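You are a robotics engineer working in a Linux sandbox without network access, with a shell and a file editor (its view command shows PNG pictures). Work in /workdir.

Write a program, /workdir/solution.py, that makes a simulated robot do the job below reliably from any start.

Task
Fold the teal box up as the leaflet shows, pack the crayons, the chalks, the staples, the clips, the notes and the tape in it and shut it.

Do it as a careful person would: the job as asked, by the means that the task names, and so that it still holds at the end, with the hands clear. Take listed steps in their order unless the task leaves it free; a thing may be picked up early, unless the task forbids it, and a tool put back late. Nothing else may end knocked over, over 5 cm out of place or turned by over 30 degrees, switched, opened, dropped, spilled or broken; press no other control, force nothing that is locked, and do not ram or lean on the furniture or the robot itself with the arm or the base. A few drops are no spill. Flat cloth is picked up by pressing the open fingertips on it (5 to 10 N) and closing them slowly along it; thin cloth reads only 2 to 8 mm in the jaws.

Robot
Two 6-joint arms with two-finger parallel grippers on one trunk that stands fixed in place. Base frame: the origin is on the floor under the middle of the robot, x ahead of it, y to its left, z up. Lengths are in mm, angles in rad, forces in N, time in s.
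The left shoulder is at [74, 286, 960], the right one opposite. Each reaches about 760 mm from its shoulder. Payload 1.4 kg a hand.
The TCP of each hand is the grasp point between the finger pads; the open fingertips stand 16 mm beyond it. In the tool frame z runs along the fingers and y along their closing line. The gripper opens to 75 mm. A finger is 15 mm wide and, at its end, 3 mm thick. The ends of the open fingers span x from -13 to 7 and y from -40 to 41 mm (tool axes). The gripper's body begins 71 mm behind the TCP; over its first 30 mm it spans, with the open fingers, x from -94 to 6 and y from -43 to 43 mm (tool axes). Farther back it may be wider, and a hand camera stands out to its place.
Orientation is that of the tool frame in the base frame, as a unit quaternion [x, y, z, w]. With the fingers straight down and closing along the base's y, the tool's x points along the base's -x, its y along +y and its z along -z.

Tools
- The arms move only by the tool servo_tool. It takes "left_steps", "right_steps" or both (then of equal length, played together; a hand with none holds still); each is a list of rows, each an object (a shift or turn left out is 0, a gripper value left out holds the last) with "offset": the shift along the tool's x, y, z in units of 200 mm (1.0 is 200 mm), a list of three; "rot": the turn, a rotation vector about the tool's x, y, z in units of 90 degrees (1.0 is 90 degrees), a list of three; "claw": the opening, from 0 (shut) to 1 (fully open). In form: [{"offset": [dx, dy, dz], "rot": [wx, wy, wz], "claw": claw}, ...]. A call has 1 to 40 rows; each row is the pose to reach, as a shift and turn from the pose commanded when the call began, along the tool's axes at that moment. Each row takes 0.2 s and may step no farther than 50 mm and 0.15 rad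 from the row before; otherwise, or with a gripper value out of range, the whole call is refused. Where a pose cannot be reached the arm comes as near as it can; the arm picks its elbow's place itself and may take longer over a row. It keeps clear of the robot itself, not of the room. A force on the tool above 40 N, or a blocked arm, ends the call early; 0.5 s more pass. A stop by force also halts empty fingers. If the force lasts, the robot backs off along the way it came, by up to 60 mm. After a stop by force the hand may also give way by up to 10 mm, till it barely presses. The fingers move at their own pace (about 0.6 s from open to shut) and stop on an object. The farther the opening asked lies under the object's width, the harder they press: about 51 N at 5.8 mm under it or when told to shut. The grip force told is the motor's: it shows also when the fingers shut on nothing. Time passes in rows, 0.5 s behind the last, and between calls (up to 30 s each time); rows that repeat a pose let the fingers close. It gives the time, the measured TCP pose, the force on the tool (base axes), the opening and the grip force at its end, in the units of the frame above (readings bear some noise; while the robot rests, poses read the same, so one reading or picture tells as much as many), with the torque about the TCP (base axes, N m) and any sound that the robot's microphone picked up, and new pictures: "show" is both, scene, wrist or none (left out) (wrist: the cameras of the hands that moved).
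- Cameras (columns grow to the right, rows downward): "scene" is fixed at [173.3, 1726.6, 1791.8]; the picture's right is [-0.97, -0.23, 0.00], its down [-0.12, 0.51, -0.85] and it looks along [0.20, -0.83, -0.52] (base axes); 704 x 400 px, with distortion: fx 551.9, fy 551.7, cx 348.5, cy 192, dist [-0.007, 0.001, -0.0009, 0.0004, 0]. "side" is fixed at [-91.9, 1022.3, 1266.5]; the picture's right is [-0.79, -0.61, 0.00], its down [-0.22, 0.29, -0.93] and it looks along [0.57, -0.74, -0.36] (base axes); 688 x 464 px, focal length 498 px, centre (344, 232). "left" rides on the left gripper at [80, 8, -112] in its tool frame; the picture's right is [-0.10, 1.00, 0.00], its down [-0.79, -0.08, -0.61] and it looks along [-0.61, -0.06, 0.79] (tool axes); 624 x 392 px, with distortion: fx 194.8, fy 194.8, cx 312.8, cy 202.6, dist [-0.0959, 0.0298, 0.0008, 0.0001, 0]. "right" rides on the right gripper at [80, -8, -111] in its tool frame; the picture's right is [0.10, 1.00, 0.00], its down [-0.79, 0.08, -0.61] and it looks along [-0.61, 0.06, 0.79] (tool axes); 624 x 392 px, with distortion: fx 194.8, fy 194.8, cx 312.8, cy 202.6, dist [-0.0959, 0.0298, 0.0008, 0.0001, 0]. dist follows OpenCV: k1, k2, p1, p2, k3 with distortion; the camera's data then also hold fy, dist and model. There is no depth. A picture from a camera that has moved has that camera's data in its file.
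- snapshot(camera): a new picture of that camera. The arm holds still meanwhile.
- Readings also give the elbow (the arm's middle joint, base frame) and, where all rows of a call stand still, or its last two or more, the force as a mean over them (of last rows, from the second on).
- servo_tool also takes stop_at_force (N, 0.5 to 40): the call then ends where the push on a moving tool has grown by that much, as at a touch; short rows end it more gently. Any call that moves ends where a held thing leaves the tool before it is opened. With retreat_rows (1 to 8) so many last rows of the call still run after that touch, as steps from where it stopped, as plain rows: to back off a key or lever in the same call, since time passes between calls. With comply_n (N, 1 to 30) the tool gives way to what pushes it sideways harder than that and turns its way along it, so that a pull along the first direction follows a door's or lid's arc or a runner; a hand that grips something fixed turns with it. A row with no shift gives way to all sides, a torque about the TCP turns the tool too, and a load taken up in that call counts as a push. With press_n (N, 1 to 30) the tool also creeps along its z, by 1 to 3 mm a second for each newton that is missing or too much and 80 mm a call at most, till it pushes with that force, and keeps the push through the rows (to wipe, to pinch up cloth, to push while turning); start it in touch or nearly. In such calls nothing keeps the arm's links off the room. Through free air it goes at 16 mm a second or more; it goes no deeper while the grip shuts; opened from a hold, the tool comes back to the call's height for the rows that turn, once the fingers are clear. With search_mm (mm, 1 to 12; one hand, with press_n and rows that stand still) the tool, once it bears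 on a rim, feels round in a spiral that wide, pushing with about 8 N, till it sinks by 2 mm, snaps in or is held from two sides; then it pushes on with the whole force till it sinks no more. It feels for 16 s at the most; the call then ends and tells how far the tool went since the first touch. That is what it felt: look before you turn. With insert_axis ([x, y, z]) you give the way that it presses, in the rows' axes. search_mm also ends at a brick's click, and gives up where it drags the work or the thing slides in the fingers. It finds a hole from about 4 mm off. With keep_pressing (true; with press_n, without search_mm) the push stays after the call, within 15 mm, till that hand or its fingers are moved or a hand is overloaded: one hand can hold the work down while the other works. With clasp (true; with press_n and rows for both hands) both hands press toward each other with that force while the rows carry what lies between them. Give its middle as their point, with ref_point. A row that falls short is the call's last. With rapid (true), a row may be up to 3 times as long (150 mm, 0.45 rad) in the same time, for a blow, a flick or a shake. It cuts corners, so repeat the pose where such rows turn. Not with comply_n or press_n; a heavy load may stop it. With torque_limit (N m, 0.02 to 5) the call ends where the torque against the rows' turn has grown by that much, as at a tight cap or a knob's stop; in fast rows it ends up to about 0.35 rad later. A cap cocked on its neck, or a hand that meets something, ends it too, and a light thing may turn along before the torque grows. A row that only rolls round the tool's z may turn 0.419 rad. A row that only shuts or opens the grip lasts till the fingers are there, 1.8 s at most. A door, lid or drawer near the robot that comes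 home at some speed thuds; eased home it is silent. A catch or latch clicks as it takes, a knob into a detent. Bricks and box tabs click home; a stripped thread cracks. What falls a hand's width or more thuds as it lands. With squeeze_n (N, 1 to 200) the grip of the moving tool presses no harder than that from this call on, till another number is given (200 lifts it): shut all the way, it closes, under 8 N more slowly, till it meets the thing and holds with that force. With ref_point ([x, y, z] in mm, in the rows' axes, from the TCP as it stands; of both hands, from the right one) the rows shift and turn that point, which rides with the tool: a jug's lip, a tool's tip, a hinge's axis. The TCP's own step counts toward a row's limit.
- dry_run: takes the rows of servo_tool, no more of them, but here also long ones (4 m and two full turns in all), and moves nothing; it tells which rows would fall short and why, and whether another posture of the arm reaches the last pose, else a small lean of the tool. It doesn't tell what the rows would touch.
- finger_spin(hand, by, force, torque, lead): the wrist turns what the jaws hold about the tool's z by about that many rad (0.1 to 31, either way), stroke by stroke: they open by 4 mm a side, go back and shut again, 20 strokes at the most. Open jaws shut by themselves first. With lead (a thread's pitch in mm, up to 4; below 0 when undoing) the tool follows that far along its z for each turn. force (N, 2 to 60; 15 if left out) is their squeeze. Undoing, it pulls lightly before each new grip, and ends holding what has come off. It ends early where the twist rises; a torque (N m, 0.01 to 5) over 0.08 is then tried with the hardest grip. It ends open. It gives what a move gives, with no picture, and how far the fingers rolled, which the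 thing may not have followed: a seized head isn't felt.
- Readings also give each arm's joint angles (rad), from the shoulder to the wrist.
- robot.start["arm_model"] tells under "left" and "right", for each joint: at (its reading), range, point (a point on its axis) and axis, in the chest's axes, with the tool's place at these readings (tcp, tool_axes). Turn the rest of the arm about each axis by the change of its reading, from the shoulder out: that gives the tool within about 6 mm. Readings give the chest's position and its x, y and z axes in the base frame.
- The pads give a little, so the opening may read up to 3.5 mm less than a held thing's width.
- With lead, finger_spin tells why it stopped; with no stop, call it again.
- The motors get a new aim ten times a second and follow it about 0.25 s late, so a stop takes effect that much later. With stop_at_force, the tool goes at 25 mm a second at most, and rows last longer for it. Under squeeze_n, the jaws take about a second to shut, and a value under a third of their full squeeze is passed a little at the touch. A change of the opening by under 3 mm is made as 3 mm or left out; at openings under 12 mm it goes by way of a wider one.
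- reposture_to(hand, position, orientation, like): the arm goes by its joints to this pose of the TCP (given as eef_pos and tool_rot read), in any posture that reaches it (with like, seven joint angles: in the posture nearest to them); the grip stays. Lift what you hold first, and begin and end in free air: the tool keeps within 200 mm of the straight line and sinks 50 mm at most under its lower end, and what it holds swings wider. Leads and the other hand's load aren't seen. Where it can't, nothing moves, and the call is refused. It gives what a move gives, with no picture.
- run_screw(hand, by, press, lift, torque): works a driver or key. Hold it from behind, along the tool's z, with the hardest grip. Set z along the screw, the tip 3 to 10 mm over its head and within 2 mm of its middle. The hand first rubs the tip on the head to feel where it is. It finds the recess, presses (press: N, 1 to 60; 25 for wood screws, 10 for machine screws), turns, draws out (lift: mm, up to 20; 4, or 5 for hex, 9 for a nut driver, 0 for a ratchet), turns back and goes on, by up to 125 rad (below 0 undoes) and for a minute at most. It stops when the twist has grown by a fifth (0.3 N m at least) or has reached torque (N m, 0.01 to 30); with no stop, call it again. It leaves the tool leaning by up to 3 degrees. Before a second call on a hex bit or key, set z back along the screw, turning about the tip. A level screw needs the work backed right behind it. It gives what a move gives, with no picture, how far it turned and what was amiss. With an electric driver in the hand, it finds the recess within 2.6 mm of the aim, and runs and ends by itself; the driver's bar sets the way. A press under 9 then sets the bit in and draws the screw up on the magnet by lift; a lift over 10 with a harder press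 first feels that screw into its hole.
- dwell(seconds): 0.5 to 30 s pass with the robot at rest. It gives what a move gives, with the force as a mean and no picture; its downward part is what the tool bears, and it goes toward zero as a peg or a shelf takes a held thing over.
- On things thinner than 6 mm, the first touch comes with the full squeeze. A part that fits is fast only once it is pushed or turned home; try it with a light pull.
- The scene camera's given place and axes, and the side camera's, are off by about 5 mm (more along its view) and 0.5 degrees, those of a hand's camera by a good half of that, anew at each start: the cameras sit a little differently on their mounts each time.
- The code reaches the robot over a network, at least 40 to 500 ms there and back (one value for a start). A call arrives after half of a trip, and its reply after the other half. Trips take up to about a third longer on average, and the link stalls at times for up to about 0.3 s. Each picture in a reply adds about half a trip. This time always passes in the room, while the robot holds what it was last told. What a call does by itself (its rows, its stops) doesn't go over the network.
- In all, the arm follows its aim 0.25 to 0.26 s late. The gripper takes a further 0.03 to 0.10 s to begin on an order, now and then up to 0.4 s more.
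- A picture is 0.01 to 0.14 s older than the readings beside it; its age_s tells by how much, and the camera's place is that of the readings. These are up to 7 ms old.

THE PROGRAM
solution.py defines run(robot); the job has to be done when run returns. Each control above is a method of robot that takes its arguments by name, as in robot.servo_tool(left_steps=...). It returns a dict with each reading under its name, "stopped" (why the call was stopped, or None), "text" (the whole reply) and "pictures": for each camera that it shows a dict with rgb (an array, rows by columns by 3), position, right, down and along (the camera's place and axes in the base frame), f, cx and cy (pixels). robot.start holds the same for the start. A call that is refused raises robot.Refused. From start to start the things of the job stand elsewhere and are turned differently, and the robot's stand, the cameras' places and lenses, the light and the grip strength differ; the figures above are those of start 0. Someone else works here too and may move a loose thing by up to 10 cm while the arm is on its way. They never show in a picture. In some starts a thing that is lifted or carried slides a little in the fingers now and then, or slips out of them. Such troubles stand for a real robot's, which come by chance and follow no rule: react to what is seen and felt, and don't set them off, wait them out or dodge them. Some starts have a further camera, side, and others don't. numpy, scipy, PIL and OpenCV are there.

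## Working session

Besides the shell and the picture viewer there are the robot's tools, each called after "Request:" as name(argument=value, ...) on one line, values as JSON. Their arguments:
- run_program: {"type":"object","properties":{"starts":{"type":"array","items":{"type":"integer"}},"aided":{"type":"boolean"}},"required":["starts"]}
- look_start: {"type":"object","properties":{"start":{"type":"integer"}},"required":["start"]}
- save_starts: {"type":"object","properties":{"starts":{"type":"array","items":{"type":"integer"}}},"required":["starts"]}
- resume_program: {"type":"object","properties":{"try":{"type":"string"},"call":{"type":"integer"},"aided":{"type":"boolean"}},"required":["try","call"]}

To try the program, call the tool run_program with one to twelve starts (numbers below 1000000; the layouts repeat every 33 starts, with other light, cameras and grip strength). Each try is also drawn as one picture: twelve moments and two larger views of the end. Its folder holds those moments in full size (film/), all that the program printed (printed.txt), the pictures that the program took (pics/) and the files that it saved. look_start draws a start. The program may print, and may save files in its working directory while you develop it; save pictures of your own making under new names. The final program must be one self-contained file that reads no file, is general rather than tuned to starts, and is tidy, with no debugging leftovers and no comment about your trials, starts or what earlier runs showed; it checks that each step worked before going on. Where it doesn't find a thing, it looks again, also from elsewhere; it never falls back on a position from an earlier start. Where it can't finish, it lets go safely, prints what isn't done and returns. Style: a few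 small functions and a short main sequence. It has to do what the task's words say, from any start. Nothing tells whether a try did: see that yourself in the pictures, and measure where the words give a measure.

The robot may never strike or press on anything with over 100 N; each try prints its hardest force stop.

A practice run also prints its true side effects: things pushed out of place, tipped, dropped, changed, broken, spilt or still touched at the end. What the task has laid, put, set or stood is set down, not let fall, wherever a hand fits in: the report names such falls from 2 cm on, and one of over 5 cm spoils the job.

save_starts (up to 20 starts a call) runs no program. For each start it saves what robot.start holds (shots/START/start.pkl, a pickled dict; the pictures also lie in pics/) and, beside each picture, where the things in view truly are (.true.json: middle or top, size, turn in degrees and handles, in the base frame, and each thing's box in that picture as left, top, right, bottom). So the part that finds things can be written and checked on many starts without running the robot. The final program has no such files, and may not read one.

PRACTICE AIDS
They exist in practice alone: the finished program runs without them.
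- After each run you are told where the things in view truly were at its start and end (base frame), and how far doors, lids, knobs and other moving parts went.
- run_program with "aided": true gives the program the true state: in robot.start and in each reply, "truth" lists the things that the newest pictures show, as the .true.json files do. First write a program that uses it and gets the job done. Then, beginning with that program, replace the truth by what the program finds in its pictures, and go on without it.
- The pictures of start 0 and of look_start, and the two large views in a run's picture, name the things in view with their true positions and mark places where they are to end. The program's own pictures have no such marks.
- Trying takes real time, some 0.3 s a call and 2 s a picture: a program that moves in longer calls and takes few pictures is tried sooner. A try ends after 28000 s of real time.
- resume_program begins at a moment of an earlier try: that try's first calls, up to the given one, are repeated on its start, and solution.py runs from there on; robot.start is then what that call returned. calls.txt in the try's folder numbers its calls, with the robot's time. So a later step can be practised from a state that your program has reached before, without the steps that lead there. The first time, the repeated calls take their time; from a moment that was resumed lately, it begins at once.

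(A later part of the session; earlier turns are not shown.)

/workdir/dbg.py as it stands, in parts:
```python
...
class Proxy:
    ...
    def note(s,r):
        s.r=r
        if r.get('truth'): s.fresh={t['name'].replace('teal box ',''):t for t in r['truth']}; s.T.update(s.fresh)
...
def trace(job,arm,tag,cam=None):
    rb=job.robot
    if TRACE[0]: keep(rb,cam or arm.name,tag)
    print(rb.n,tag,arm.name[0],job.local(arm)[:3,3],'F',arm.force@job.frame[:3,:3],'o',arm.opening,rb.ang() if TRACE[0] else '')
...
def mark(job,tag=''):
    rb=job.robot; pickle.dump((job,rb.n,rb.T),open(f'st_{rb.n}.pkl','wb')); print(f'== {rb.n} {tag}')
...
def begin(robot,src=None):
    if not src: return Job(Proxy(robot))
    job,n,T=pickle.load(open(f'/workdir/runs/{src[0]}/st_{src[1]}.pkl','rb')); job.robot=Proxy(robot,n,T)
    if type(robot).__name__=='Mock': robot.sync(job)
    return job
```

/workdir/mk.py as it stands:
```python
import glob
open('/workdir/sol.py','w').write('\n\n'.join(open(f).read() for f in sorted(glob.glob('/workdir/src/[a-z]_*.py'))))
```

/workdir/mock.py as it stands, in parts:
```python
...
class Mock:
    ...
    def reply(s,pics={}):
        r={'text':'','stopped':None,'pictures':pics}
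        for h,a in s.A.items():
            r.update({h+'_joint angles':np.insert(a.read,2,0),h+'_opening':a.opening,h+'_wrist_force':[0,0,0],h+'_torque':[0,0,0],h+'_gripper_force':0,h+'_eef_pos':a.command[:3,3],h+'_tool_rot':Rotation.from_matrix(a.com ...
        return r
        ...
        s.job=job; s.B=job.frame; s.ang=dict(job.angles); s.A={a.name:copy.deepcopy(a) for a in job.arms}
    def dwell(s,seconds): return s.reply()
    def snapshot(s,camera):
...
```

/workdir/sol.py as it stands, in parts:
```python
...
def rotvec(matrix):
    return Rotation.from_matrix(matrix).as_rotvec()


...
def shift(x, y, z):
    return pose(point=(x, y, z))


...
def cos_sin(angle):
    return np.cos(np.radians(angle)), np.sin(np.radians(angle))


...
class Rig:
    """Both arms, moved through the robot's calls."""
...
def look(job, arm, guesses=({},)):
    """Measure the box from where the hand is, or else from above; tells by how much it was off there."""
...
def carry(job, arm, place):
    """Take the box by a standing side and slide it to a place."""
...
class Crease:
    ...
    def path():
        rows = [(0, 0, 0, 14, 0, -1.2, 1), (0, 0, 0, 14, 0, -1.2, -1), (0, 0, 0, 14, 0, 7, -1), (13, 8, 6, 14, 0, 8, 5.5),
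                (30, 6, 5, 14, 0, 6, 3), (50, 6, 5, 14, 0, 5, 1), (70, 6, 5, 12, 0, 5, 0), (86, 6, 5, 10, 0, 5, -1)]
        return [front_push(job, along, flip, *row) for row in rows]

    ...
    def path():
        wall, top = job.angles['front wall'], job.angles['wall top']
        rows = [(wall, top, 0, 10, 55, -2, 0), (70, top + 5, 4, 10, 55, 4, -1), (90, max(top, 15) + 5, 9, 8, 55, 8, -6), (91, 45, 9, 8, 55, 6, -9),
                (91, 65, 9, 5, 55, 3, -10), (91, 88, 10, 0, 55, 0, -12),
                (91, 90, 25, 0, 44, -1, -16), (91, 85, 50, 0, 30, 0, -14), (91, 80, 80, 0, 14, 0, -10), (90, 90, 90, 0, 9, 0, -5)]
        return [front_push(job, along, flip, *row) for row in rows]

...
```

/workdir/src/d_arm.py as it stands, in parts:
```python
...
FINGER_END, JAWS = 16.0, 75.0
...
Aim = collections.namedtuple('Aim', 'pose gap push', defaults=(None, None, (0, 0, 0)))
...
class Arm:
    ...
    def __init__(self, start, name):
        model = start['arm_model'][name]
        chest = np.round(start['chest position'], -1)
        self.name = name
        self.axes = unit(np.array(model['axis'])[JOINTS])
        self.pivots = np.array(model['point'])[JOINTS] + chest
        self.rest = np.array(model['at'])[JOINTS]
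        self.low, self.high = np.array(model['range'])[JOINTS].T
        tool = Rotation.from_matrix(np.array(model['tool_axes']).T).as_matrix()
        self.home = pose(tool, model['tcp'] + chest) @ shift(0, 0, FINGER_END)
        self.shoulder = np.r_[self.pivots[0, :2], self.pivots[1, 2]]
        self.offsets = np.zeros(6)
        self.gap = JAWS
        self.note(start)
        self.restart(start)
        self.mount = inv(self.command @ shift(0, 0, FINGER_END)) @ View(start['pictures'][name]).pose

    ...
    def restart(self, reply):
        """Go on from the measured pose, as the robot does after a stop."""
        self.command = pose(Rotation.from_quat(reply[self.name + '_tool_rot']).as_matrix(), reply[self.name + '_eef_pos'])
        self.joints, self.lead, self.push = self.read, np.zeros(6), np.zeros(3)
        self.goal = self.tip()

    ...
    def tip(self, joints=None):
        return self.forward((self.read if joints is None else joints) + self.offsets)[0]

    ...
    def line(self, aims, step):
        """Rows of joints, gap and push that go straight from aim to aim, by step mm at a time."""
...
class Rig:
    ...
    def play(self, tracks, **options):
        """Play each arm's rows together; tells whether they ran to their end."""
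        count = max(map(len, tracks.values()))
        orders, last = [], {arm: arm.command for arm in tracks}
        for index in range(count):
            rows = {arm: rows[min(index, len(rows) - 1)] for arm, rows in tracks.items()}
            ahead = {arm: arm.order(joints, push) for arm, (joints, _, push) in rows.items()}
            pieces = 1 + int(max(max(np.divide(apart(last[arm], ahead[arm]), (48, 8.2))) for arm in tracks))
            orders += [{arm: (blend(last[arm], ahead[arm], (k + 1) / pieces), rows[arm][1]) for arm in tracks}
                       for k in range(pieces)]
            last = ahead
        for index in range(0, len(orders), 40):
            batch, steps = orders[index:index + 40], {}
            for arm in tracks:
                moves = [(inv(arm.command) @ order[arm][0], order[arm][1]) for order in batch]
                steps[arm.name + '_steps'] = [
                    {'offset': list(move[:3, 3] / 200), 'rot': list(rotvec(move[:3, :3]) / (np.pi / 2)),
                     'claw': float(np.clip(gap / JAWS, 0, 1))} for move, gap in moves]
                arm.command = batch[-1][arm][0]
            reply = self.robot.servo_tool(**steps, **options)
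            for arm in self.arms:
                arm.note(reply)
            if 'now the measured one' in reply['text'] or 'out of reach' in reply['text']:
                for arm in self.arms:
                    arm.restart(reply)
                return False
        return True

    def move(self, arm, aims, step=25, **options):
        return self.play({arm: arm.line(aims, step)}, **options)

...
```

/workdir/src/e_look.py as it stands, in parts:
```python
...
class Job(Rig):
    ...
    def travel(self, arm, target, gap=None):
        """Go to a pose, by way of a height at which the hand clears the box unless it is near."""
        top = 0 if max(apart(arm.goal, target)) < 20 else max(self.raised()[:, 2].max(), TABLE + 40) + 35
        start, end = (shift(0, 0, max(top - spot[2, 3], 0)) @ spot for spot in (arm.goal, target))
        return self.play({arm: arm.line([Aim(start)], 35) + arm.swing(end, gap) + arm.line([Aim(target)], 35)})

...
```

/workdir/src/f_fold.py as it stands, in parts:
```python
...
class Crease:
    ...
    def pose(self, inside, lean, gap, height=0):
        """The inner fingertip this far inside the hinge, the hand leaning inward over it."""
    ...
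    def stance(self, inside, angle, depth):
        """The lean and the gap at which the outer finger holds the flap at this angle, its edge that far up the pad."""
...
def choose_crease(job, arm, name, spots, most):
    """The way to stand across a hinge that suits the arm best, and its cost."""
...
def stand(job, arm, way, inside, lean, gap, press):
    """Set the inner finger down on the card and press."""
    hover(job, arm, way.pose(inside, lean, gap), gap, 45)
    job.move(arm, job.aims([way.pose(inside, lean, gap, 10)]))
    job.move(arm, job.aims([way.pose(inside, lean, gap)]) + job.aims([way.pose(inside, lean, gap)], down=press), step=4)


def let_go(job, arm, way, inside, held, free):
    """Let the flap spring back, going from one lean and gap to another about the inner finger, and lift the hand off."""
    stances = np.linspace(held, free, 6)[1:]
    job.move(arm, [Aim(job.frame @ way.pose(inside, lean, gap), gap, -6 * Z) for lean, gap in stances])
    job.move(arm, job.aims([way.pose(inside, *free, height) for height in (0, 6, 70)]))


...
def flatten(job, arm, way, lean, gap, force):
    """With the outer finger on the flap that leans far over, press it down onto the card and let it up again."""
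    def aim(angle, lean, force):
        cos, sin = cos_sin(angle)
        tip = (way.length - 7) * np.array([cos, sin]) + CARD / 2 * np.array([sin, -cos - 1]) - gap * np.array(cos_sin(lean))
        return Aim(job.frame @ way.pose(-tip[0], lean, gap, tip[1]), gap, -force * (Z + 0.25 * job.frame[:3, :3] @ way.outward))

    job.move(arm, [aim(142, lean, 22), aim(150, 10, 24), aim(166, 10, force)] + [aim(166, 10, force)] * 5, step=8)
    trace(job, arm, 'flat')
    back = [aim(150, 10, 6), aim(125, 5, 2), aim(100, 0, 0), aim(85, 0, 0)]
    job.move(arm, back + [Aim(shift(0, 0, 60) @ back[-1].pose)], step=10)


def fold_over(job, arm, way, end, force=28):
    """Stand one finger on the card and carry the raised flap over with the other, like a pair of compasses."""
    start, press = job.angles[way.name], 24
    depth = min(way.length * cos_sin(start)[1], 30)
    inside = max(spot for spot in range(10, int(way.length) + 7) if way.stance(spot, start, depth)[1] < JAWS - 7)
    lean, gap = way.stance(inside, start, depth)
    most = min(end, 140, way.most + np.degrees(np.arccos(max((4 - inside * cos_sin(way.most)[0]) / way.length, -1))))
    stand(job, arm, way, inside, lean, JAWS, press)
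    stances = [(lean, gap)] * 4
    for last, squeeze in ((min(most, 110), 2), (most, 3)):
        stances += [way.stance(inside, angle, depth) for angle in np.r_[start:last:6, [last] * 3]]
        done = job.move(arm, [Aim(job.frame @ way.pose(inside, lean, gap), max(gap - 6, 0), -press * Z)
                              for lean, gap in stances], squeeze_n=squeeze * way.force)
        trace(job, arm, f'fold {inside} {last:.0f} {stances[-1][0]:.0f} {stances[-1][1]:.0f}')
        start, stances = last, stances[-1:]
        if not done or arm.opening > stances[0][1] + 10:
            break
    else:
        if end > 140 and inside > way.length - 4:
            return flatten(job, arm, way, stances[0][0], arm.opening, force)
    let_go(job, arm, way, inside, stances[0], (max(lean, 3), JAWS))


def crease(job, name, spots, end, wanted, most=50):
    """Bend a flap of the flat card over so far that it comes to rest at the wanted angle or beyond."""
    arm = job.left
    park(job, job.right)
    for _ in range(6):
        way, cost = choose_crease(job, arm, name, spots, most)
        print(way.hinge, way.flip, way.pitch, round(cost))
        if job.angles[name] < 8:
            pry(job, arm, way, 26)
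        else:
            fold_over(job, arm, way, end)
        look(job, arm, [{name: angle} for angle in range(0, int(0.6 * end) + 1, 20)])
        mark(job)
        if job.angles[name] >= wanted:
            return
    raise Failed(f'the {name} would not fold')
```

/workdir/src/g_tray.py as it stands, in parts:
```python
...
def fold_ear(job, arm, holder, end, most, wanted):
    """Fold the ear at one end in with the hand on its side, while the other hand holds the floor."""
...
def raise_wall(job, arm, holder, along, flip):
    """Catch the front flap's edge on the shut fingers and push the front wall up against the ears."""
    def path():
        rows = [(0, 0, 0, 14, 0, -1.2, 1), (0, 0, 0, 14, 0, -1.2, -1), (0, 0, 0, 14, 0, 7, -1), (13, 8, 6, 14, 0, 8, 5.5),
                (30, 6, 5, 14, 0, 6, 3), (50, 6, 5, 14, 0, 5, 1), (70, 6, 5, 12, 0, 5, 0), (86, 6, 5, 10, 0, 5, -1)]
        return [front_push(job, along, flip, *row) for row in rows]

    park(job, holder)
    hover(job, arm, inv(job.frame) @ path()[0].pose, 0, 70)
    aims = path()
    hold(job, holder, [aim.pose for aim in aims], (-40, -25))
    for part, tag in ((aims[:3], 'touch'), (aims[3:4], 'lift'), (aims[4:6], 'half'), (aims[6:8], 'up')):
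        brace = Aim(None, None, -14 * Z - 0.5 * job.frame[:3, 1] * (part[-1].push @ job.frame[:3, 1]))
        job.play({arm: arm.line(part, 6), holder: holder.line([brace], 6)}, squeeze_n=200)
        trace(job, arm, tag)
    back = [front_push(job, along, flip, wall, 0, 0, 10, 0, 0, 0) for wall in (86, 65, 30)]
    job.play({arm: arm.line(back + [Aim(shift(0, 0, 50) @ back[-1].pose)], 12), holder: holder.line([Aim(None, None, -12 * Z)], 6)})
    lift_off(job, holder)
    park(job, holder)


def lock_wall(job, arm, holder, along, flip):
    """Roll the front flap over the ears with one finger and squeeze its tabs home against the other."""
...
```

View /workdir/v/a.png

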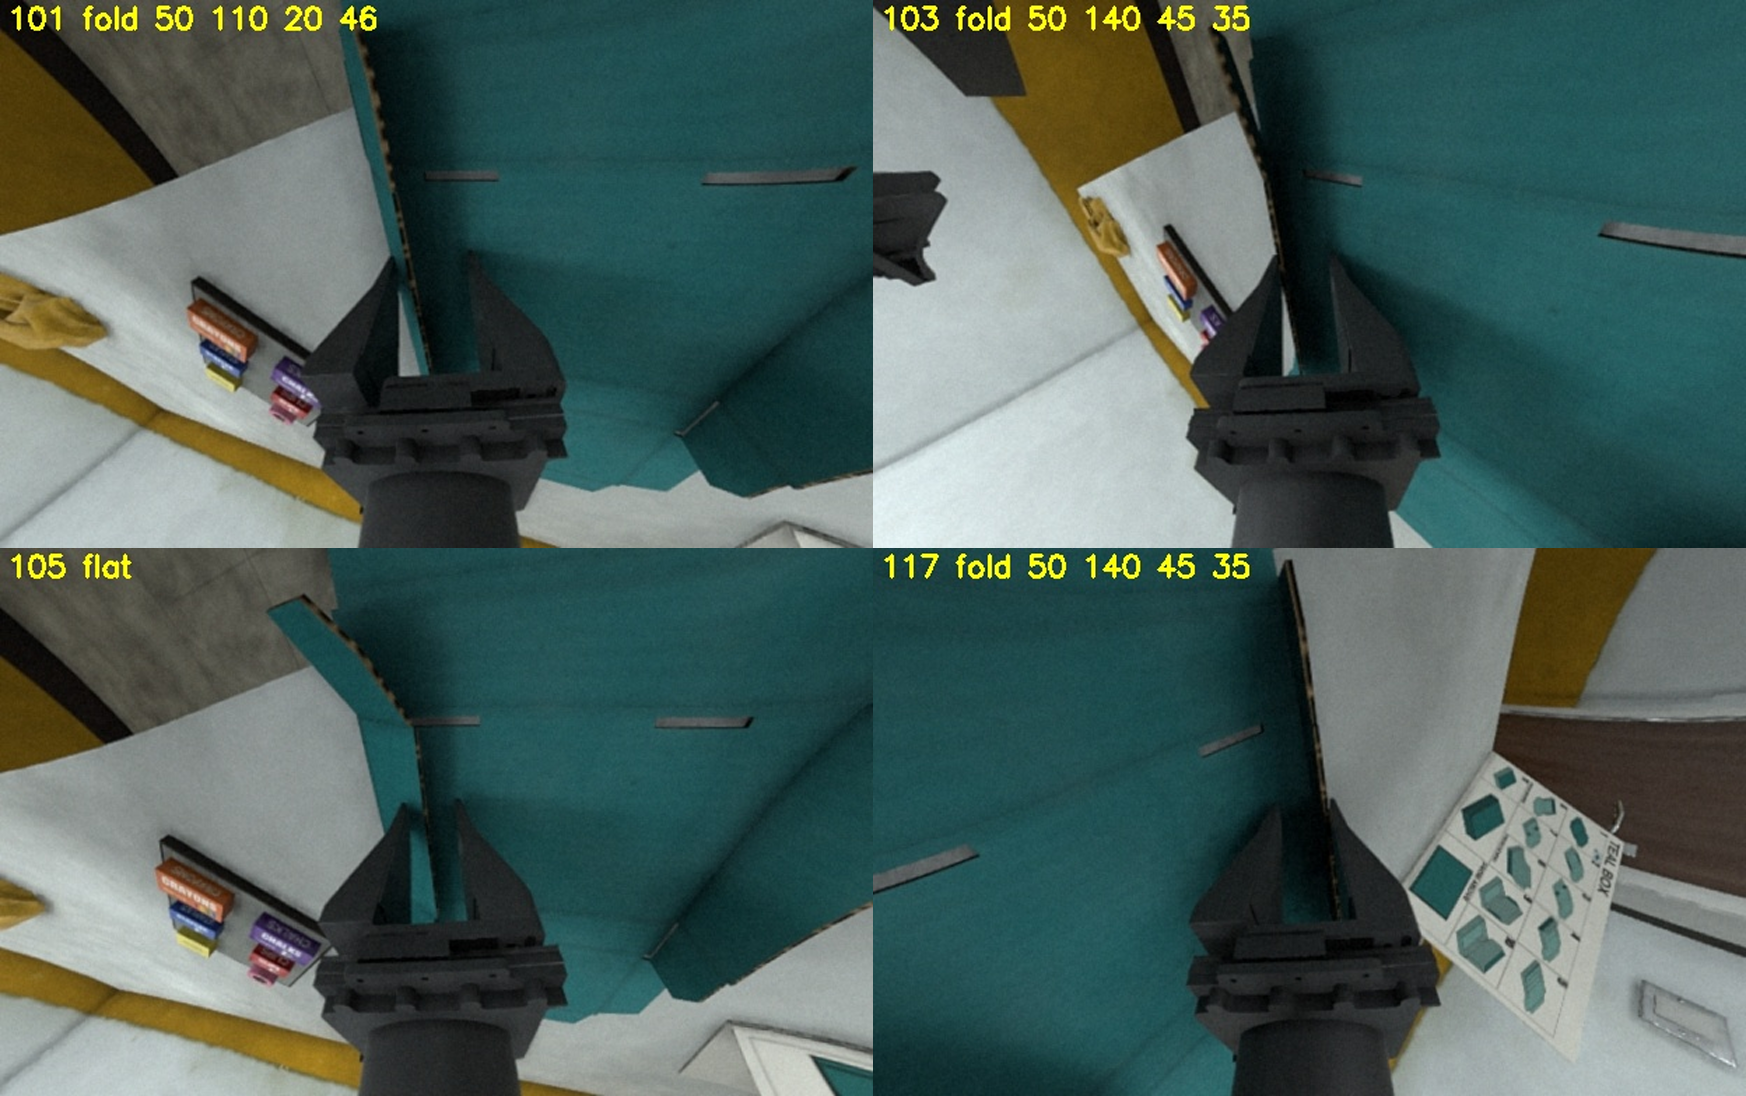

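```bash
cd /workdir; python3 - <<'E'
p='src/f_fold.py'; s=open(p).read()
s=s.replace("""    trace(job, arm, 'flat')
""","""    trace(job, arm, 'flat')
    for _ in range(3):
        job.robot.dwell(seconds=5)
        trace(job, arm, 'flat')
""")
open(p,'w').write(s)
E
python3 mk.py
cat > solution.py <<'E'
import sys; sys.path.insert(0,'/workdir')
from dbg import *
def run(robot):
    job=begin(robot,('047_start15',121)); arm=job.left
    for side in ('left','right'):
        name=side+' side'
        way,cost=choose_crease(job,arm,name,(-20,0,20),50)
        fold_over(job,arm,way,170)
        look(job,arm,[{name:92,side+' front ear':a,side+' back ear':a} for a in (-5,-25,-45)]); mark(job)
E
```

```text
(no output)
```

Request:
resume_program(try="047_start15", call=121, aided=true)

```text
start 15: the program ran to its end; ended at 293 s after 33 calls; force stops 0; side effects: none; picture: runs/048_start15/film.png
truly, at the start (base frame, mm): teal box middle [409.0, 184.0, 741.0], turned -99.0 degrees; crayons middle [448.0, -168.0, 761.0], turned 40.0 degrees; teal box inside top [410.0, 183.0, 743.0], turned -99.0 degrees; chalks middle [532.0, -97.0, 761.0], turned 40.0 degrees; staples middle [504.0, -235.0, 760.0], turned 40.0 degrees; clips middle [589.0, -165.0, 761.0], turned 40.0 degrees; notes middle [561.0, -303.0, 761.0], turned 40.0 degrees; tape middle [645.0, -232.0, 761.0], turned 40.0 degrees; teal box right front ear middle [290.0, 73.0, 741.0], turned to -0.0 degrees (shut 90.0, open 0.0); teal box right side middle [387.0, 56.0, 741.0], turned to 0.0 degrees (shut 90.0, open 0.0); teal box front wall middle [313.0, 200.0, 741.0], turned to -0.0 degrees (shut 90.0, open 0.0); teal box wall top middle [288.0, 204.0, 741.0], turned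 to -0.0 degrees (shut 90.0, open 0.0); teal box inner wall middle [263.0, 208.0, 741.0], turned to -0.0 degrees (shut 90.0, open 0.0); teal box right back ear middle [482.0, 41.0, 741.0], turned to 0.0 degrees (shut 90.0, open 0.0); teal box back wall middle [504.0, 168.0, 741.0], turned to -0.0 degrees (shut 90.0, open 0.0); teal box left front ear middle [332.0, 327.0, 741.0], turned to -0.0 degrees (shut 90.0, open 0.0)
truly, at the end (base frame, mm): teal box middle [416.0, 198.0, 742.0], turned -101.0 degrees; crayons middle [448.0, -168.0, 761.0], turned 40.0 degrees; teal box inside top [418.0, 198.0, 743.0], turned -101.0 degrees; chalks middle [532.0, -97.0, 761.0], turned 40.0 degrees; staples middle [504.0, -235.0, 760.0], turned 40.0 degrees; clips middle [589.0, -165.0, 761.0], turned 40.0 degrees; notes middle [561.0, -303.0, 761.0], turned 40.0 degrees; tape middle [645.0, -232.0, 761.0], turned 40.0 degrees; teal box right side middle [396.0, 92.0, 764.0], turned to 84.5 degrees (shut 90.0, open 0.0); teal box right front ear middle [298.0, 101.0, 763.0], turned to -18.2 degrees (shut 90.0, open 0.0); teal box right back ear middle [487.0, 66.0, 763.0], turned to -18.6 degrees (shut 90.0, open 0.0); teal box front wall middle [321.0, 216.0, 742.0], turned to 0.1 degrees (shut 90.0, open 0.0); teal box wall top middle [295.0, 221.0, 742.0], turned to -0.0 degrees (shut 90.0, open 0.0); teal box back wall middle [511.0, 180.0, 742.0], turned to -0.0 degrees (shut 90.0, open 0.0); teal box inner wall middle [270.0, 226.0, 742.0], turned to -0.0 degrees (shut 90.0, open 0.0); teal box right lid wing middle [582.0, 46.0, 742.0], turned to 0.1 degrees (shut 90.0, open 0.0)
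truly, parts that move: teal box right front ear turns from 90 (shut) to 0 (open) degrees: -0 at the start, -32.4 to 0.1 on the way, -18.2 at the end; teal box right side turns from 90 (shut) to 0 (open) degrees: 0 at the start, 0 to 150.3 on the way, 84.5 at the end; teal box front wall turns from 90 (shut) to 0 (open) degrees: -0 at the start, -0 to 0.4 on the way, 0.1 at the end; teal box wall top turns from 90 (shut) to 0 (open) degrees: -0 at the start, -0 to -0 on the way, -0 at the end; teal box inner wall turns from 90 (shut) to 0 (open) degrees: -0 at the start, -0 to -0 on the way, -0 at the end; teal box right back ear turns from 90 (shut) to 0 (open) degrees: 0 at the start, -32.7 to 0.3 on the way, -18.6 at the end; teal box back wall turns from 90 (shut) to 0 (open) degrees: -0 at the start, -0 to 0.1 on the way, -0 at the end; teal box left front ear turns from 90 (shut) to 0 (open) degrees: -0 at the start, -13.7 to 0.2 on the way, -13.7 at the end
124 seel ok 0.82/0.01 d[ 0.2 -0.  -0.3] rs:89 rfe:-5 rbe:-9 ls:80 lbe:-5 | ls:80 rs:88 box 415,186,742 -100 t0
128 fold 51 110 20 47 l [-64.3 -16.4   7.2] F [-2.1 -0.5 29.4] o 46.5 ls:141 lfe:-13 lbe:-13 rs:88 box 415,186,741 -100 t0
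  ! 129 ['stopped in row 9 (left hand): the held thing left the tool; the commanded pose is now the measured one']
130 fold 51 140 44 36 l [-67.9 -20.4  27. ] F [1.  1.4 4.2] o 29.1 ls:136 lfe:-14 lbe:-14 rs:88 box 413,184,741 -99 t0
134 seel ok 0.77/0.02 d[-2.3 -0.3  1.1] rs:90 rfe:-5 rbe:-13 ls:86 lfe:-13 lbe:-25 | ls:85 lfe:-14 lbe:-14 rs:88 box 413,184,741 -99 t0
== 134 
137 seel ok 0.87/0.03 d[ 0.2 -5.  -0.4] rs:90 rfe:-6 rbe:-13 ls:85 lfe:-13 lbe:-17 | rs:88 rfe:-18 rbe:-19 ls:85 box 413,184,741 -99 t0
141 fold 51 110 20 47 l [ 86.2 -13.1   7.7] F [ 0.   0.6 25.8] o 40.6 rs:103 rfe:-18 rbe:-19 ls:85 box 414,183,741 -100 t0
143 fold 51 140 44 36 l [ 78.3 -11.3  11.6] F [-2.5 -1.6 27.4] o 28.8 rs:131 rfe:-18 rbe:-19 ls:85 box 414,183,741 -100 t0
145 flat l [ 78.3 -15.4   1.2] F [ 5.7 -2.5 29.2] o 29.8 rs:130 rfe:-18 rbe:-19 ls:85 box 414,183,741 -100 t0
147 flat l [ 78.3 -15.4   1.2] F [ 5.7 -2.5 29.2] o 29.8 rs:130 rfe:-18 rbe:-19 ls:85 box 414,183,741 -100 t0
149 flat l [ 78.3 -15.4   1.2] F [ 5.7 -2.5 29.2] o 29.8 rs:130 rfe:-18 rbe:-19 ls:85 box 414,183,741 -100 t0
151 flat l [ 78.3 -15.4   1.2] F [ 5.7 -2.5 29.2] o 29.8 rs:130 rfe:-18 rbe:-19 ls:85 box 414,184,741 -100 t0
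154 seel ok 0.94/0.02 d[ 1.5 16.6  1.1] rs:86 rfe:-18 rbe:-25 ls:86 lfe:-14 lbe:-16 | rs:84 rfe:-18 rbe:-19 box 416,198,742 -101 t0
== 154
```

```bash
cd /workdir; python3 - <<'E'
p='src/f_fold.py'; s=open(p).read()
a=s.index("def fold_over"); b=s.index("def crease(")
s=s[:a]+'''def fold_over(job, arm, way, end, force=28):
    """Stand one finger on the card and carry the raised flap over with the other, like a pair of compasses."""
    start, press = job.angles[way.name], 24
    depth = 12 if start > 55 else min(way.length * cos_sin(start)[1], 30)
    inside = max(spot for spot in range(10, int(way.length) + 7) if way.stance(spot, start, depth)[1] < JAWS - 7)
    lean, gap = way.stance(inside, start, depth)
    most = min(end, 132, way.most + np.degrees(np.arccos(max((4 - inside * cos_sin(way.most)[0]) / way.length, -1))))
    stand(job, arm, way, inside, lean, JAWS, press)
    stances = [(lean, gap)] * 4 + [way.stance(inside, angle, depth) for angle in np.r_[start:most:6, [most] * 3]]
    done = job.move(arm, [Aim(job.frame @ way.pose(inside, lean, gap), max(gap - 4, 0), -press * Z)
                          for lean, gap in stances], squeeze_n=2.5 * way.force)
    trace(job, arm, f'fold {inside} {most:.0f} {stances[-1][0]:.0f} {stances[-1][1]:.0f}')
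    if done and end > 140 and start > 55:
        flatten(job, arm, way, stances[-1][0], arm.opening + 3, force)
    else:
        let_go(job, arm, way, inside, stances[-1], (max(lean, 3), JAWS))


'''+s[b:]
s=s.replace("[aim(142, lean, 22), aim(150, 10, 24),","[aim(132, lean, 22), aim(146, 10, 24),")
open(p,'w').write(s)
p='src/d_arm.py'; s=open(p).read()
s=s.replace("        self.gap = JAWS\n","        self.gap, self.adrift = JAWS, False\n")
s=s.replace("""            if 'now the measured one' in reply['text'] or 'out of reach' in reply['text']:
                for arm in self.arms:
                    arm.restart(reply)
                return False
        return True
""","""            if 'now the measured one' in reply['text']:
                for arm in self.arms:
                    arm.restart(reply)
            if 'now the measured one' in reply['text'] or 'out of reach' in reply['text']:
                for arm in tracks:
                    arm.adrift = True
                return False
        return True

    def anchor(self, arm):
        \"\"\"Tell the arm its whole pose anew: after a stop it is not known exactly what it aims at.\"\"\"
        arm.note(self.robot.reposture_to(
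            hand=arm.name, position=list(arm.command[:3, 3]), like=list(np.insert(arm.read, 2, 0)),
            orientation=list(Rotation.from_matrix(arm.command[:3, :3]).as_quat())))
        arm.adrift = False
""")
open(p,'w').write(s)
p='src/e_look.py'; s=open(p).read()
s=s.replace("""        return self.play({arm: arm.line([Aim(start)], 35) + arm.swing""","""        if arm.adrift:
            self.move(arm, [Aim(start)], 35)
            self.anchor(arm)
        return self.play({arm: arm.line([Aim(start)], 35) + arm.swing""")
open(p,'w').write(s)
p='dbg.py'; s=open(p).read()
s=s.replace("    if type(robot).__name__=='Mock'","    for a in job.arms: a.__dict__.setdefault('adrift',False)\n    if type(robot).__name__=='Mock'")
s+='''
def lag(job,arm,tag=''):
    arm.note(job.robot.dwell(seconds=0.5)); a,b=arm.tip(),arm.tip(arm.joints); print(job.robot.n,'lag',tag,arm.name,(a-b)[:3,3],np.degrees(rotvec(a[:3,:3]@b[:3,:3].T)))
'''
open(p,'w').write(s)
p='mock.py'; s=open(p).read()
s=s.replace("    def dwell(","    def reposture_to(s,**k): return s.reply()\n    def dwell(")
open(p,'w').write(s)
E
python3 mk.py
cat > solution.py <<'E'
import sys; sys.path.insert(0,'/workdir')
from dbg import *
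def run(robot):
    job=begin(robot,('047_start15',121)); arm=job.left
    here=arm.goal
    def wiggle(tag):
        for d in (1,-1):
            job.move(arm,[Aim(shift(30*d,30*d,40)@here),Aim(here)]); lag(job,arm,tag)
    wiggle('before'); lag(job,job.right); job.anchor(arm); print(job.robot.r['text'][:200]); lag(job,arm,'anchored'); lag(job,job.right); wiggle('after')
    for side in ('left','right'):
        name=side+' side'
        way,cost=choose_crease(job,arm,name,(-20,0,20),50)
        fold_over(job,arm,way,170)
        look(job,arm,[{name:92,side+' front ear':a,side+' back ear':a} for a in (-5,-25,-45)]); mark(job)
E
python3 mock.py 15 | tail -3
```

```text
172 seel ok 0.90/0.02 d[ 0.9  -2.56  2.4 ] rs:92 rfe:-5 rbe:-5 ls:81 lfe:-5 lbe:-6 |  box 409,184,741 -99 t0
== 172 
rows 168
```

Request:
resume_program(try="047_start15", call=121, aided=true)

```text
start 15: the program ran to its end; ended at 329 s after 48 calls; force stops 0; side effects: none; picture: runs/049_start15/film.png
truly, at the start (base frame, mm): teal box middle [409.0, 184.0, 741.0], turned -99.0 degrees; crayons middle [448.0, -168.0, 761.0], turned 40.0 degrees; teal box inside top [410.0, 183.0, 743.0], turned -99.0 degrees; chalks middle [532.0, -97.0, 761.0], turned 40.0 degrees; staples middle [504.0, -235.0, 760.0], turned 40.0 degrees; clips middle [589.0, -165.0, 761.0], turned 40.0 degrees; notes middle [561.0, -303.0, 761.0], turned 40.0 degrees; tape middle [645.0, -232.0, 761.0], turned 40.0 degrees; teal box right front ear middle [290.0, 73.0, 741.0], turned to -0.0 degrees (shut 90.0, open 0.0); teal box right side middle [387.0, 56.0, 741.0], turned to 0.0 degrees (shut 90.0, open 0.0); teal box front wall middle [313.0, 200.0, 741.0], turned to -0.0 degrees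 (shut 90.0, open 0.0); teal box wall top middle [288.0, 204.0, 741.0], turned to -0.0 degrees (shut 90.0, open 0.0); teal box inner wall middle [263.0, 208.0, 741.0], turned to -0.0 degrees (shut 90.0, open 0.0); teal box right back ear middle [482.0, 41.0, 741.0], turned to 0.0 degrees (shut 90.0, open 0.0); teal box back wall middle [504.0, 168.0, 741.0], turned to -0.0 degrees (shut 90.0, open 0.0); teal box left front ear middle [332.0, 327.0, 741.0], turned to -0.0 degrees (shut 90.0, open 0.0)
truly, at the end (base frame, mm): teal box middle [414.0, 182.0, 742.0], turned -100.0 degrees; crayons middle [448.0, -168.0, 761.0], turned 40.0 degrees; teal box inside top [416.0, 181.0, 743.0], turned -100.0 degrees; chalks middle [532.0, -97.0, 761.0], turned 40.0 degrees; staples middle [504.0, -235.0, 760.0], turned 40.0 degrees; clips middle [589.0, -165.0, 761.0], turned 40.0 degrees; notes middle [561.0, -303.0, 761.0], turned 40.0 degrees; tape middle [645.0, -232.0, 761.0], turned 40.0 degrees; teal box right side middle [397.0, 79.0, 764.0], turned to 97.3 degrees (shut 90.0, open 0.0); teal box right front ear middle [304.0, 75.0, 766.0], turned to -44.9 degrees (shut 90.0, open 0.0); teal box right back ear middle [481.0, 47.0, 766.0], turned to -45.2 degrees (shut 90.0, open 0.0); teal box front wall middle [319.0, 198.0, 742.0], turned to 0.5 degrees (shut 90.0, open 0.0); teal box wall top middle [293.0, 202.0, 742.0], turned to -0.0 degrees (shut 90.0, open 0.0); teal box back wall middle [510.0, 165.0, 742.0], turned to -0.0 degrees (shut 90.0, open 0.0); teal box inner wall middle [268.0, 206.0, 742.0], turned to -0.0 degrees (shut 90.0, open 0.0); teal box left side middle [432.0, 285.0, 764.0], turned to 95.2 degrees (shut 90.0, open 0.0)
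truly, parts that move: teal box right front ear turns from 90 (shut) to 0 (open) degrees: -0 at the start, -78.5 to -0 on the way, -44.9 at the end; teal box right side turns from 90 (shut) to 0 (open) degrees: 0 at the start, 0 to 162.4 on the way, 97.3 at the end; teal box front wall turns from 90 (shut) to 0 (open) degrees: -0 at the start, -0 to 0.6 on the way, 0.5 at the end; teal box wall top turns from 90 (shut) to 0 (open) degrees: -0 at the start, -0 to -0 on the way, -0 at the end; teal box inner wall turns from 90 (shut) to 0 (open) degrees: -0 at the start, -0 to -0 on the way, -0 at the end; teal box right back ear turns from 90 (shut) to 0 (open) degrees: 0 at the start, -78.8 to 0 on the way, -45.2 at the end; teal box back wall turns from 90 (shut) to 0 (open) degrees: -0 at the start, -0 to 0.1 on the way, -0 at the end; teal box left front ear turns from 90 (shut) to 0 (open) degrees: -0 at the start, -75.2 to 0.2 on the way, -42.6 at the end
123 lag before left [ -1.   -8.9 -15.7] [-4.3 -1.3  1.7]
125 lag before left [  0.1  -8.7 -15.8] [-4.3 -1.4  1.3]
126 lag  right [0. 0. 0.] [0. 0. 0.]
time_s: 232.0
left_eef_pos: [418.2, 283.7, 833.4]
left_tool_rot: [0.086, 0.992, 0.093, 0.029]
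left_wrist_force: [-2.9, 0.5, 0.1]
left_torque: [-0.05, -0.04, 0.01]
left_opening: 75.0
left_gripper_force
128 lag anchored left [ 3.6  0.4 -1.2] [-0.8 -0.8  0.3]
129 lag  right [0. 0. 0.] [0. 0. 0.]
131 lag after left [-0.3 -2.  -0.6] [-0.6 -0.1  0. ]
133 lag after left [ 0.5 -1.6 -0.8] [-0.5 -0.  -0.2]
136 seel ok 0.79/0.01 d[-0.2  0.7 -0. ] rs:88 rfe:-5 rbe:-9 ls:80 lbe:-4 | ls:80 rs:88 box 415,186,742 -100 t0
140 fold 45 132 46 33 l [-69.5 -19.4  12.2] F [-1.1 -2.1 25.2] o 28.5 ls:137 lfe:-6 lbe:-6 rs:88 box 416,187,741 -100 t0
142 flat l [-58.3 -21.4   8.9] F [-5.2  0.6 28.8] o 32.5 ls:146 lfe:-19 lbe:-19 rs:88 box 414,178,741 -100 t0
144 flat l [-58.3 -21.4   8.9] F [-5.2  0.6 28.8] o 32.5 ls:153 lfe:-43 lbe:-44 rs:88 box 414,178,741 -100 t0
146 flat l [-58.3 -21.4   8.9] F [-5.2  0.6 28.8] o 32.5 ls:160 lfe:-75 lbe:-75 rs:88 box 414,178,741 -100 t0
148 flat l [-58.3 -21.4   8.9] F [-5.2  0.6 28.8] o 32.5 ls:160 lfe:-75 lbe:-75 rs:88 box 414,178,741 -100 t0
151 seel ok 0.76/0.04 d[ -4.9 -15.9  -0.2] rs:89 rfe:-6 rbe:-13 ls:95 lfe:-45 lbe:-44 | ls:96 lfe:-43 lbe:-43 box 413,170,742 -99 t0
== 151 
154 seel ok 0.94/0.02 d[ 0.6 -3.8  1.6] rs:90 rfe:-17 rbe:-14 ls:95 lfe:-45 lbe:-42 | rs:88 rfe:-18 rbe:-19 ls:96 box 413,170,742 -99 t0
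158 fold 51 132 42 37 l [ 62.9 -21.6  10.7] F [-0.1  0.2 26.2] o 32.2 rs:140 rfe:-18 rbe:-19 ls:96 box 413,170,741 -99 t0
160 flat l [ 49.6 -26.3   6.1] F [ 6.3  0.1 27.7] o 36.0 rs:152 rfe:-39 rbe:-39 ls:95 box 414,179,741 -99 t0
162 flat l [ 49.6 -26.3   6.1] F [ 6.3  0.1 27.7] o 36.0 rs:162 rfe:-77 rbe:-78 ls:95 box 414,179,741 -99 t0
164 flat l [ 49.6 -26.3   6.1] F [ 6.3  0.1 27.7] o 36.0 rs:162 rfe:-78 rbe:-79 ls:95 box 414,179,741 -99 t0
166 flat l [ 49.6 -26.3   6.1] F [ 6.3  0.1 27.7] o 36.0 rs:162 rfe:-78 rbe:-79 ls:95 box 414,179,741 -99 t0
169 seel ok 0.88/0.02 d[ 1.6 13.5  0.7] rs:96 rfe:-25 rbe:-42 ls:96 lfe:-43 lbe:-42 | rs:97 rfe:-45 rbe:-45 ls:95 box 414,182,742 -100 t0
== 169
```

```bash
cd /workdir
python3 - <<'E'
p='src/f_fold.py'; s=open(p).read()
s=s.replace("""    trace(job, arm, 'flat')
    for _ in range(3):
        job.robot.dwell(seconds=5)
        trace(job, arm, 'flat')
""","""    job.robot.dwell(seconds=12)
    trace(job, arm, 'flat')
""")
open(p,'w').write(s)
p='src/g_tray.py'; s=open(p).read()
s=s.replace("(70, 6, 5, 12, 0, 5, 0), (86, 6, 5, 10, 0, 5, -1)]","(74, 6, 5, 12, 0, 5, 0)]").replace("for wall in (86, 65, 30)]","for wall in (74, 55, 25)]")
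open(p,'w').write(s)
E
python3 mk.py
cat > solution.py <<'E'
import sys; sys.path.insert(0,'/workdir')
from dbg import *
def run(robot):
    job=begin(robot,('049_start15',169)); arm=job.left
    job.angles['right front ear']=-44
    carry(job,arm,np.array([455,150,-90])); mark(job)
    fold_ear(job,job.left,job.right,'front',135,60)
    fold_ear(job,job.right,job.left,'front',135,60)
    raise_wall(job,arm,job.right,-40,1)
    look(job,arm,[{'front wall':a} for a in (0,40)]); mark(job)
    lock_wall(job,arm,job.right,-42,1)
    look(job,arm,[{'front wall':90,'wall top':90,'inner wall':90,'left front ear':90,'right front ear':90,'left side':90,'right side':90},{'front wall':50,'wall top':45,'inner wall':30}]); mark(job)
E
```

```text
(no output)
```

Request:
resume_program(try="049_start15", call=169, aided=true)

```text
start 15: the program crashed; ended at 607 s after 115 calls; force stops 0; side effects: none; picture: runs/050_start15/film.png
truly, at the start (base frame, mm): teal box middle [409.0, 184.0, 741.0], turned -99.0 degrees; crayons middle [448.0, -168.0, 761.0], turned 40.0 degrees; teal box inside top [410.0, 183.0, 743.0], turned -99.0 degrees; chalks middle [532.0, -97.0, 761.0], turned 40.0 degrees; staples middle [504.0, -235.0, 760.0], turned 40.0 degrees; clips middle [589.0, -165.0, 761.0], turned 40.0 degrees; notes middle [561.0, -303.0, 761.0], turned 40.0 degrees; tape middle [645.0, -232.0, 761.0], turned 40.0 degrees; teal box right front ear middle [290.0, 73.0, 741.0], turned to -0.0 degrees (shut 90.0, open 0.0); teal box right side middle [387.0, 56.0, 741.0], turned to 0.0 degrees (shut 90.0, open 0.0); teal box front wall middle [313.0, 200.0, 741.0], turned to -0.0 degrees (shut 90.0, open 0.0); teal box wall top middle [288.0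, 204.0, 741.0], turned to -0.0 degrees (shut 90.0, open 0.0); teal box inner wall middle [263.0, 208.0, 741.0], turned to -0.0 degrees (shut 90.0, open 0.0); teal box right back ear middle [482.0, 41.0, 741.0], turned to 0.0 degrees (shut 90.0, open 0.0); teal box back wall middle [504.0, 168.0, 741.0], turned to -0.0 degrees (shut 90.0, open 0.0); teal box left front ear middle [332.0, 327.0, 741.0], turned to -0.0 degrees (shut 90.0, open 0.0)
truly, at the end (base frame, mm): teal box middle [475.0, 141.0, 741.0], turned -87.0 degrees; crayons middle [448.0, -168.0, 761.0], turned 40.0 degrees; teal box inside top [477.0, 141.0, 743.0], turned -87.0 degrees; chalks middle [532.0, -97.0, 761.0], turned 40.0 degrees; staples middle [504.0, -235.0, 760.0], turned 40.0 degrees; clips middle [589.0, -165.0, 761.0], turned 40.0 degrees; notes middle [561.0, -303.0, 761.0], turned 40.0 degrees; tape middle [645.0, -232.0, 761.0], turned 40.0 degrees; teal box left front ear middle [394.0, 217.0, 765.0], turned to 78.1 degrees (shut 90.0, open 0.0); teal box right front ear middle [403.0, 59.0, 764.0], turned to 78.8 degrees (shut 90.0, open 0.0); teal box left side middle [469.0, 249.0, 764.0], turned to 87.5 degrees (shut 90.0, open 0.0); teal box right side middle [481.0, 35.0, 764.0], turned to 89.6 degrees (shut 90.0, open 0.0); teal box front wall middle [378.0, 136.0, 742.0], turned to 0.1 degrees (shut 90.0, open 0.0); teal box back wall middle [572.0, 147.0, 742.0], turned to 0.0 degrees (shut 90.0, open 0.0); teal box wall top middle [352.0, 135.0, 742.0], turned to 0.6 degrees (shut 90.0, open 0.0); teal box right back ear middle [570.0, 22.0, 764.0], turned to -45.0 degrees (shut 90.0, open 0.0)
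truly, parts that move: teal box right front ear turns from 90 (shut) to 0 (open) degrees: -0 at the start, -78.5 to 135.7 on the way, 78.8 at the end; teal box right side turns from 90 (shut) to 0 (open) degrees: 0 at the start, 0 to 162.4 on the way, 89.6 at the end; teal box front wall turns from 90 (shut) to 0 (open) degrees: -0 at the start, -0 to 0.6 on the way, 0.1 at the end; teal box wall top turns from 90 (shut) to 0 (open) degrees: -0 at the start, -0 to 0.6 on the way, 0.6 at the end; teal box inner wall turns from 90 (shut) to 0 (open) degrees: -0 at the start, -0 to 0.8 on the way, 0.7 at the end; teal box right back ear turns from 90 (shut) to 0 (open) degrees: 0 at the start, -78.8 to 0 on the way, -45 at the end; teal box back wall turns from 90 (shut) to 0 (open) degrees: -0 at the start, -0.1 to 0.1 on the way, 0 at the end; teal box left front ear turns from 90 (shut) to 0 (open) degrees: -0 at the start, -75.2 to 148 on the way, 78.1 at the end
88 rfe:79 box 475,141,741 -87 t0
  ! 260 ['left hand out of reach, approached as far as the arm can: row 2 (row 2: the arm would meet the other arm; short by 7.0 mm and 0.035 rad)', 'the left forearm leant on something, up to 6 N']
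261 level l [-40.9 -89.1  50.8] F [-0.8 -2.7 -0.3] o 55.2 lfe:78 rs:90 rbe:-45 ls:88 box 475,141,741 -87 t0
  ! 262 ['left hand out of reach, approached as far as the arm can: row 1 (row 1: the arm would meet the other arm; short by 7.0 mm and 0.0 rad)']
263 break l [-41. -90.  51.] F [-0.8 -3.6  0.1] o 44.3 lfe:78 rs:90 rbe:-45 ls:88 box 475,141,741 -87 t0
  ! 264 ['left hand out of reach, approached as far as the arm can: row 1 (row 1: the arm would meet the other arm; short by 5.0 mm and 0.017 rad)']
265 down l [-41. -90.  51.] F [-1.8 -2.5  0. ] o 30.1 lfe:78 rs:90 rbe:-45 ls:88 box 475,141,741 -87 t0
267 shut l [-35.5 -84.   62.6] F [ 0.9  1.8 -0.7] o 0.0 rs:90 lfe:78 rbe:-45 ls:88 box 475,141,741 -87 t0
272 seel BAD 0.67/0.18 d[ 0. -0. -0.] fw:44 wt:45 iw:30 rs:92 rfe:78 rbe:-43 ls:84 lfe:75 lbe:-41 | lfe:78 rfe:79 ls:88 rs:90 lbe:-42 box 475,141,741 -87 t0
278 seel BAD 0.79/0.32 d[ 0. -0. -0.] fw:86 wt:58 iw:34 rs:89 rfe:79 rbe:-43 ls:86 lfe:75 lbe:-42 | rfe:79 rs:90 lfe:78 ls:88 rbe:-45 box 475,141,741 -87 t0
281 seel BAD 0.69/0.26 d[ 0. -0. -0.] fw:49 wt:45 iw:30 rs:91 rfe:79 rbe:-43 ls:84 lfe:75 lbe:-40 | lfe:78 ls:88 rfe:79 rs:90 lbe:-42 box 475,141,741 -87 t0
284 seel BAD 0.84/0.18 d[ 0. -0. -0.] fw:88 wt:46 iw:31 rs:89 rfe:78 rbe:-43 ls:87 lfe:76 lbe:-40 | lfe:78 rfe:79 ls:88 rs:90 rbe:-45 box 475,141,741 -87 t0
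Traceback (most recent call last):
  File "solution.py", line 12, in run
    look(job,arm,[{'front wall':90,'wall top':90,'inner wall':90,'left front ear':90,'right front ear':90,'left side':90,'right side':90},{'front wall':50,'wall top':45,'inner wall':30}]); mark(job)
    ~~~~^^^^^^^^^^^^^^^^^^^^^^^^^^^^^^^^^^^^^^^^^^^^^^^^^^^^^^^^^^^^^^^^^^^^^^^^^^^^^^^^^^^^^^^^^^^^^^^^^^^^^^^^^^^^^^^^^^^^^^^^^^^^^^^^^^^^^^^^^^^^^^^^^^^^^^^^^^^^^^^^^^^^^^^^^^^^^^^^^^^
  File "/workdir/sol.py", line 610, in look
    overview(job, arm, guesses)
    ~~~~~~~~^^^^^^^^^^^^^^^^^^^
  File "/workdir/sol.py", line 602, in overview
    raise Failed('the box was lost from sight')
sol.Failed: the box was lost from sight
```

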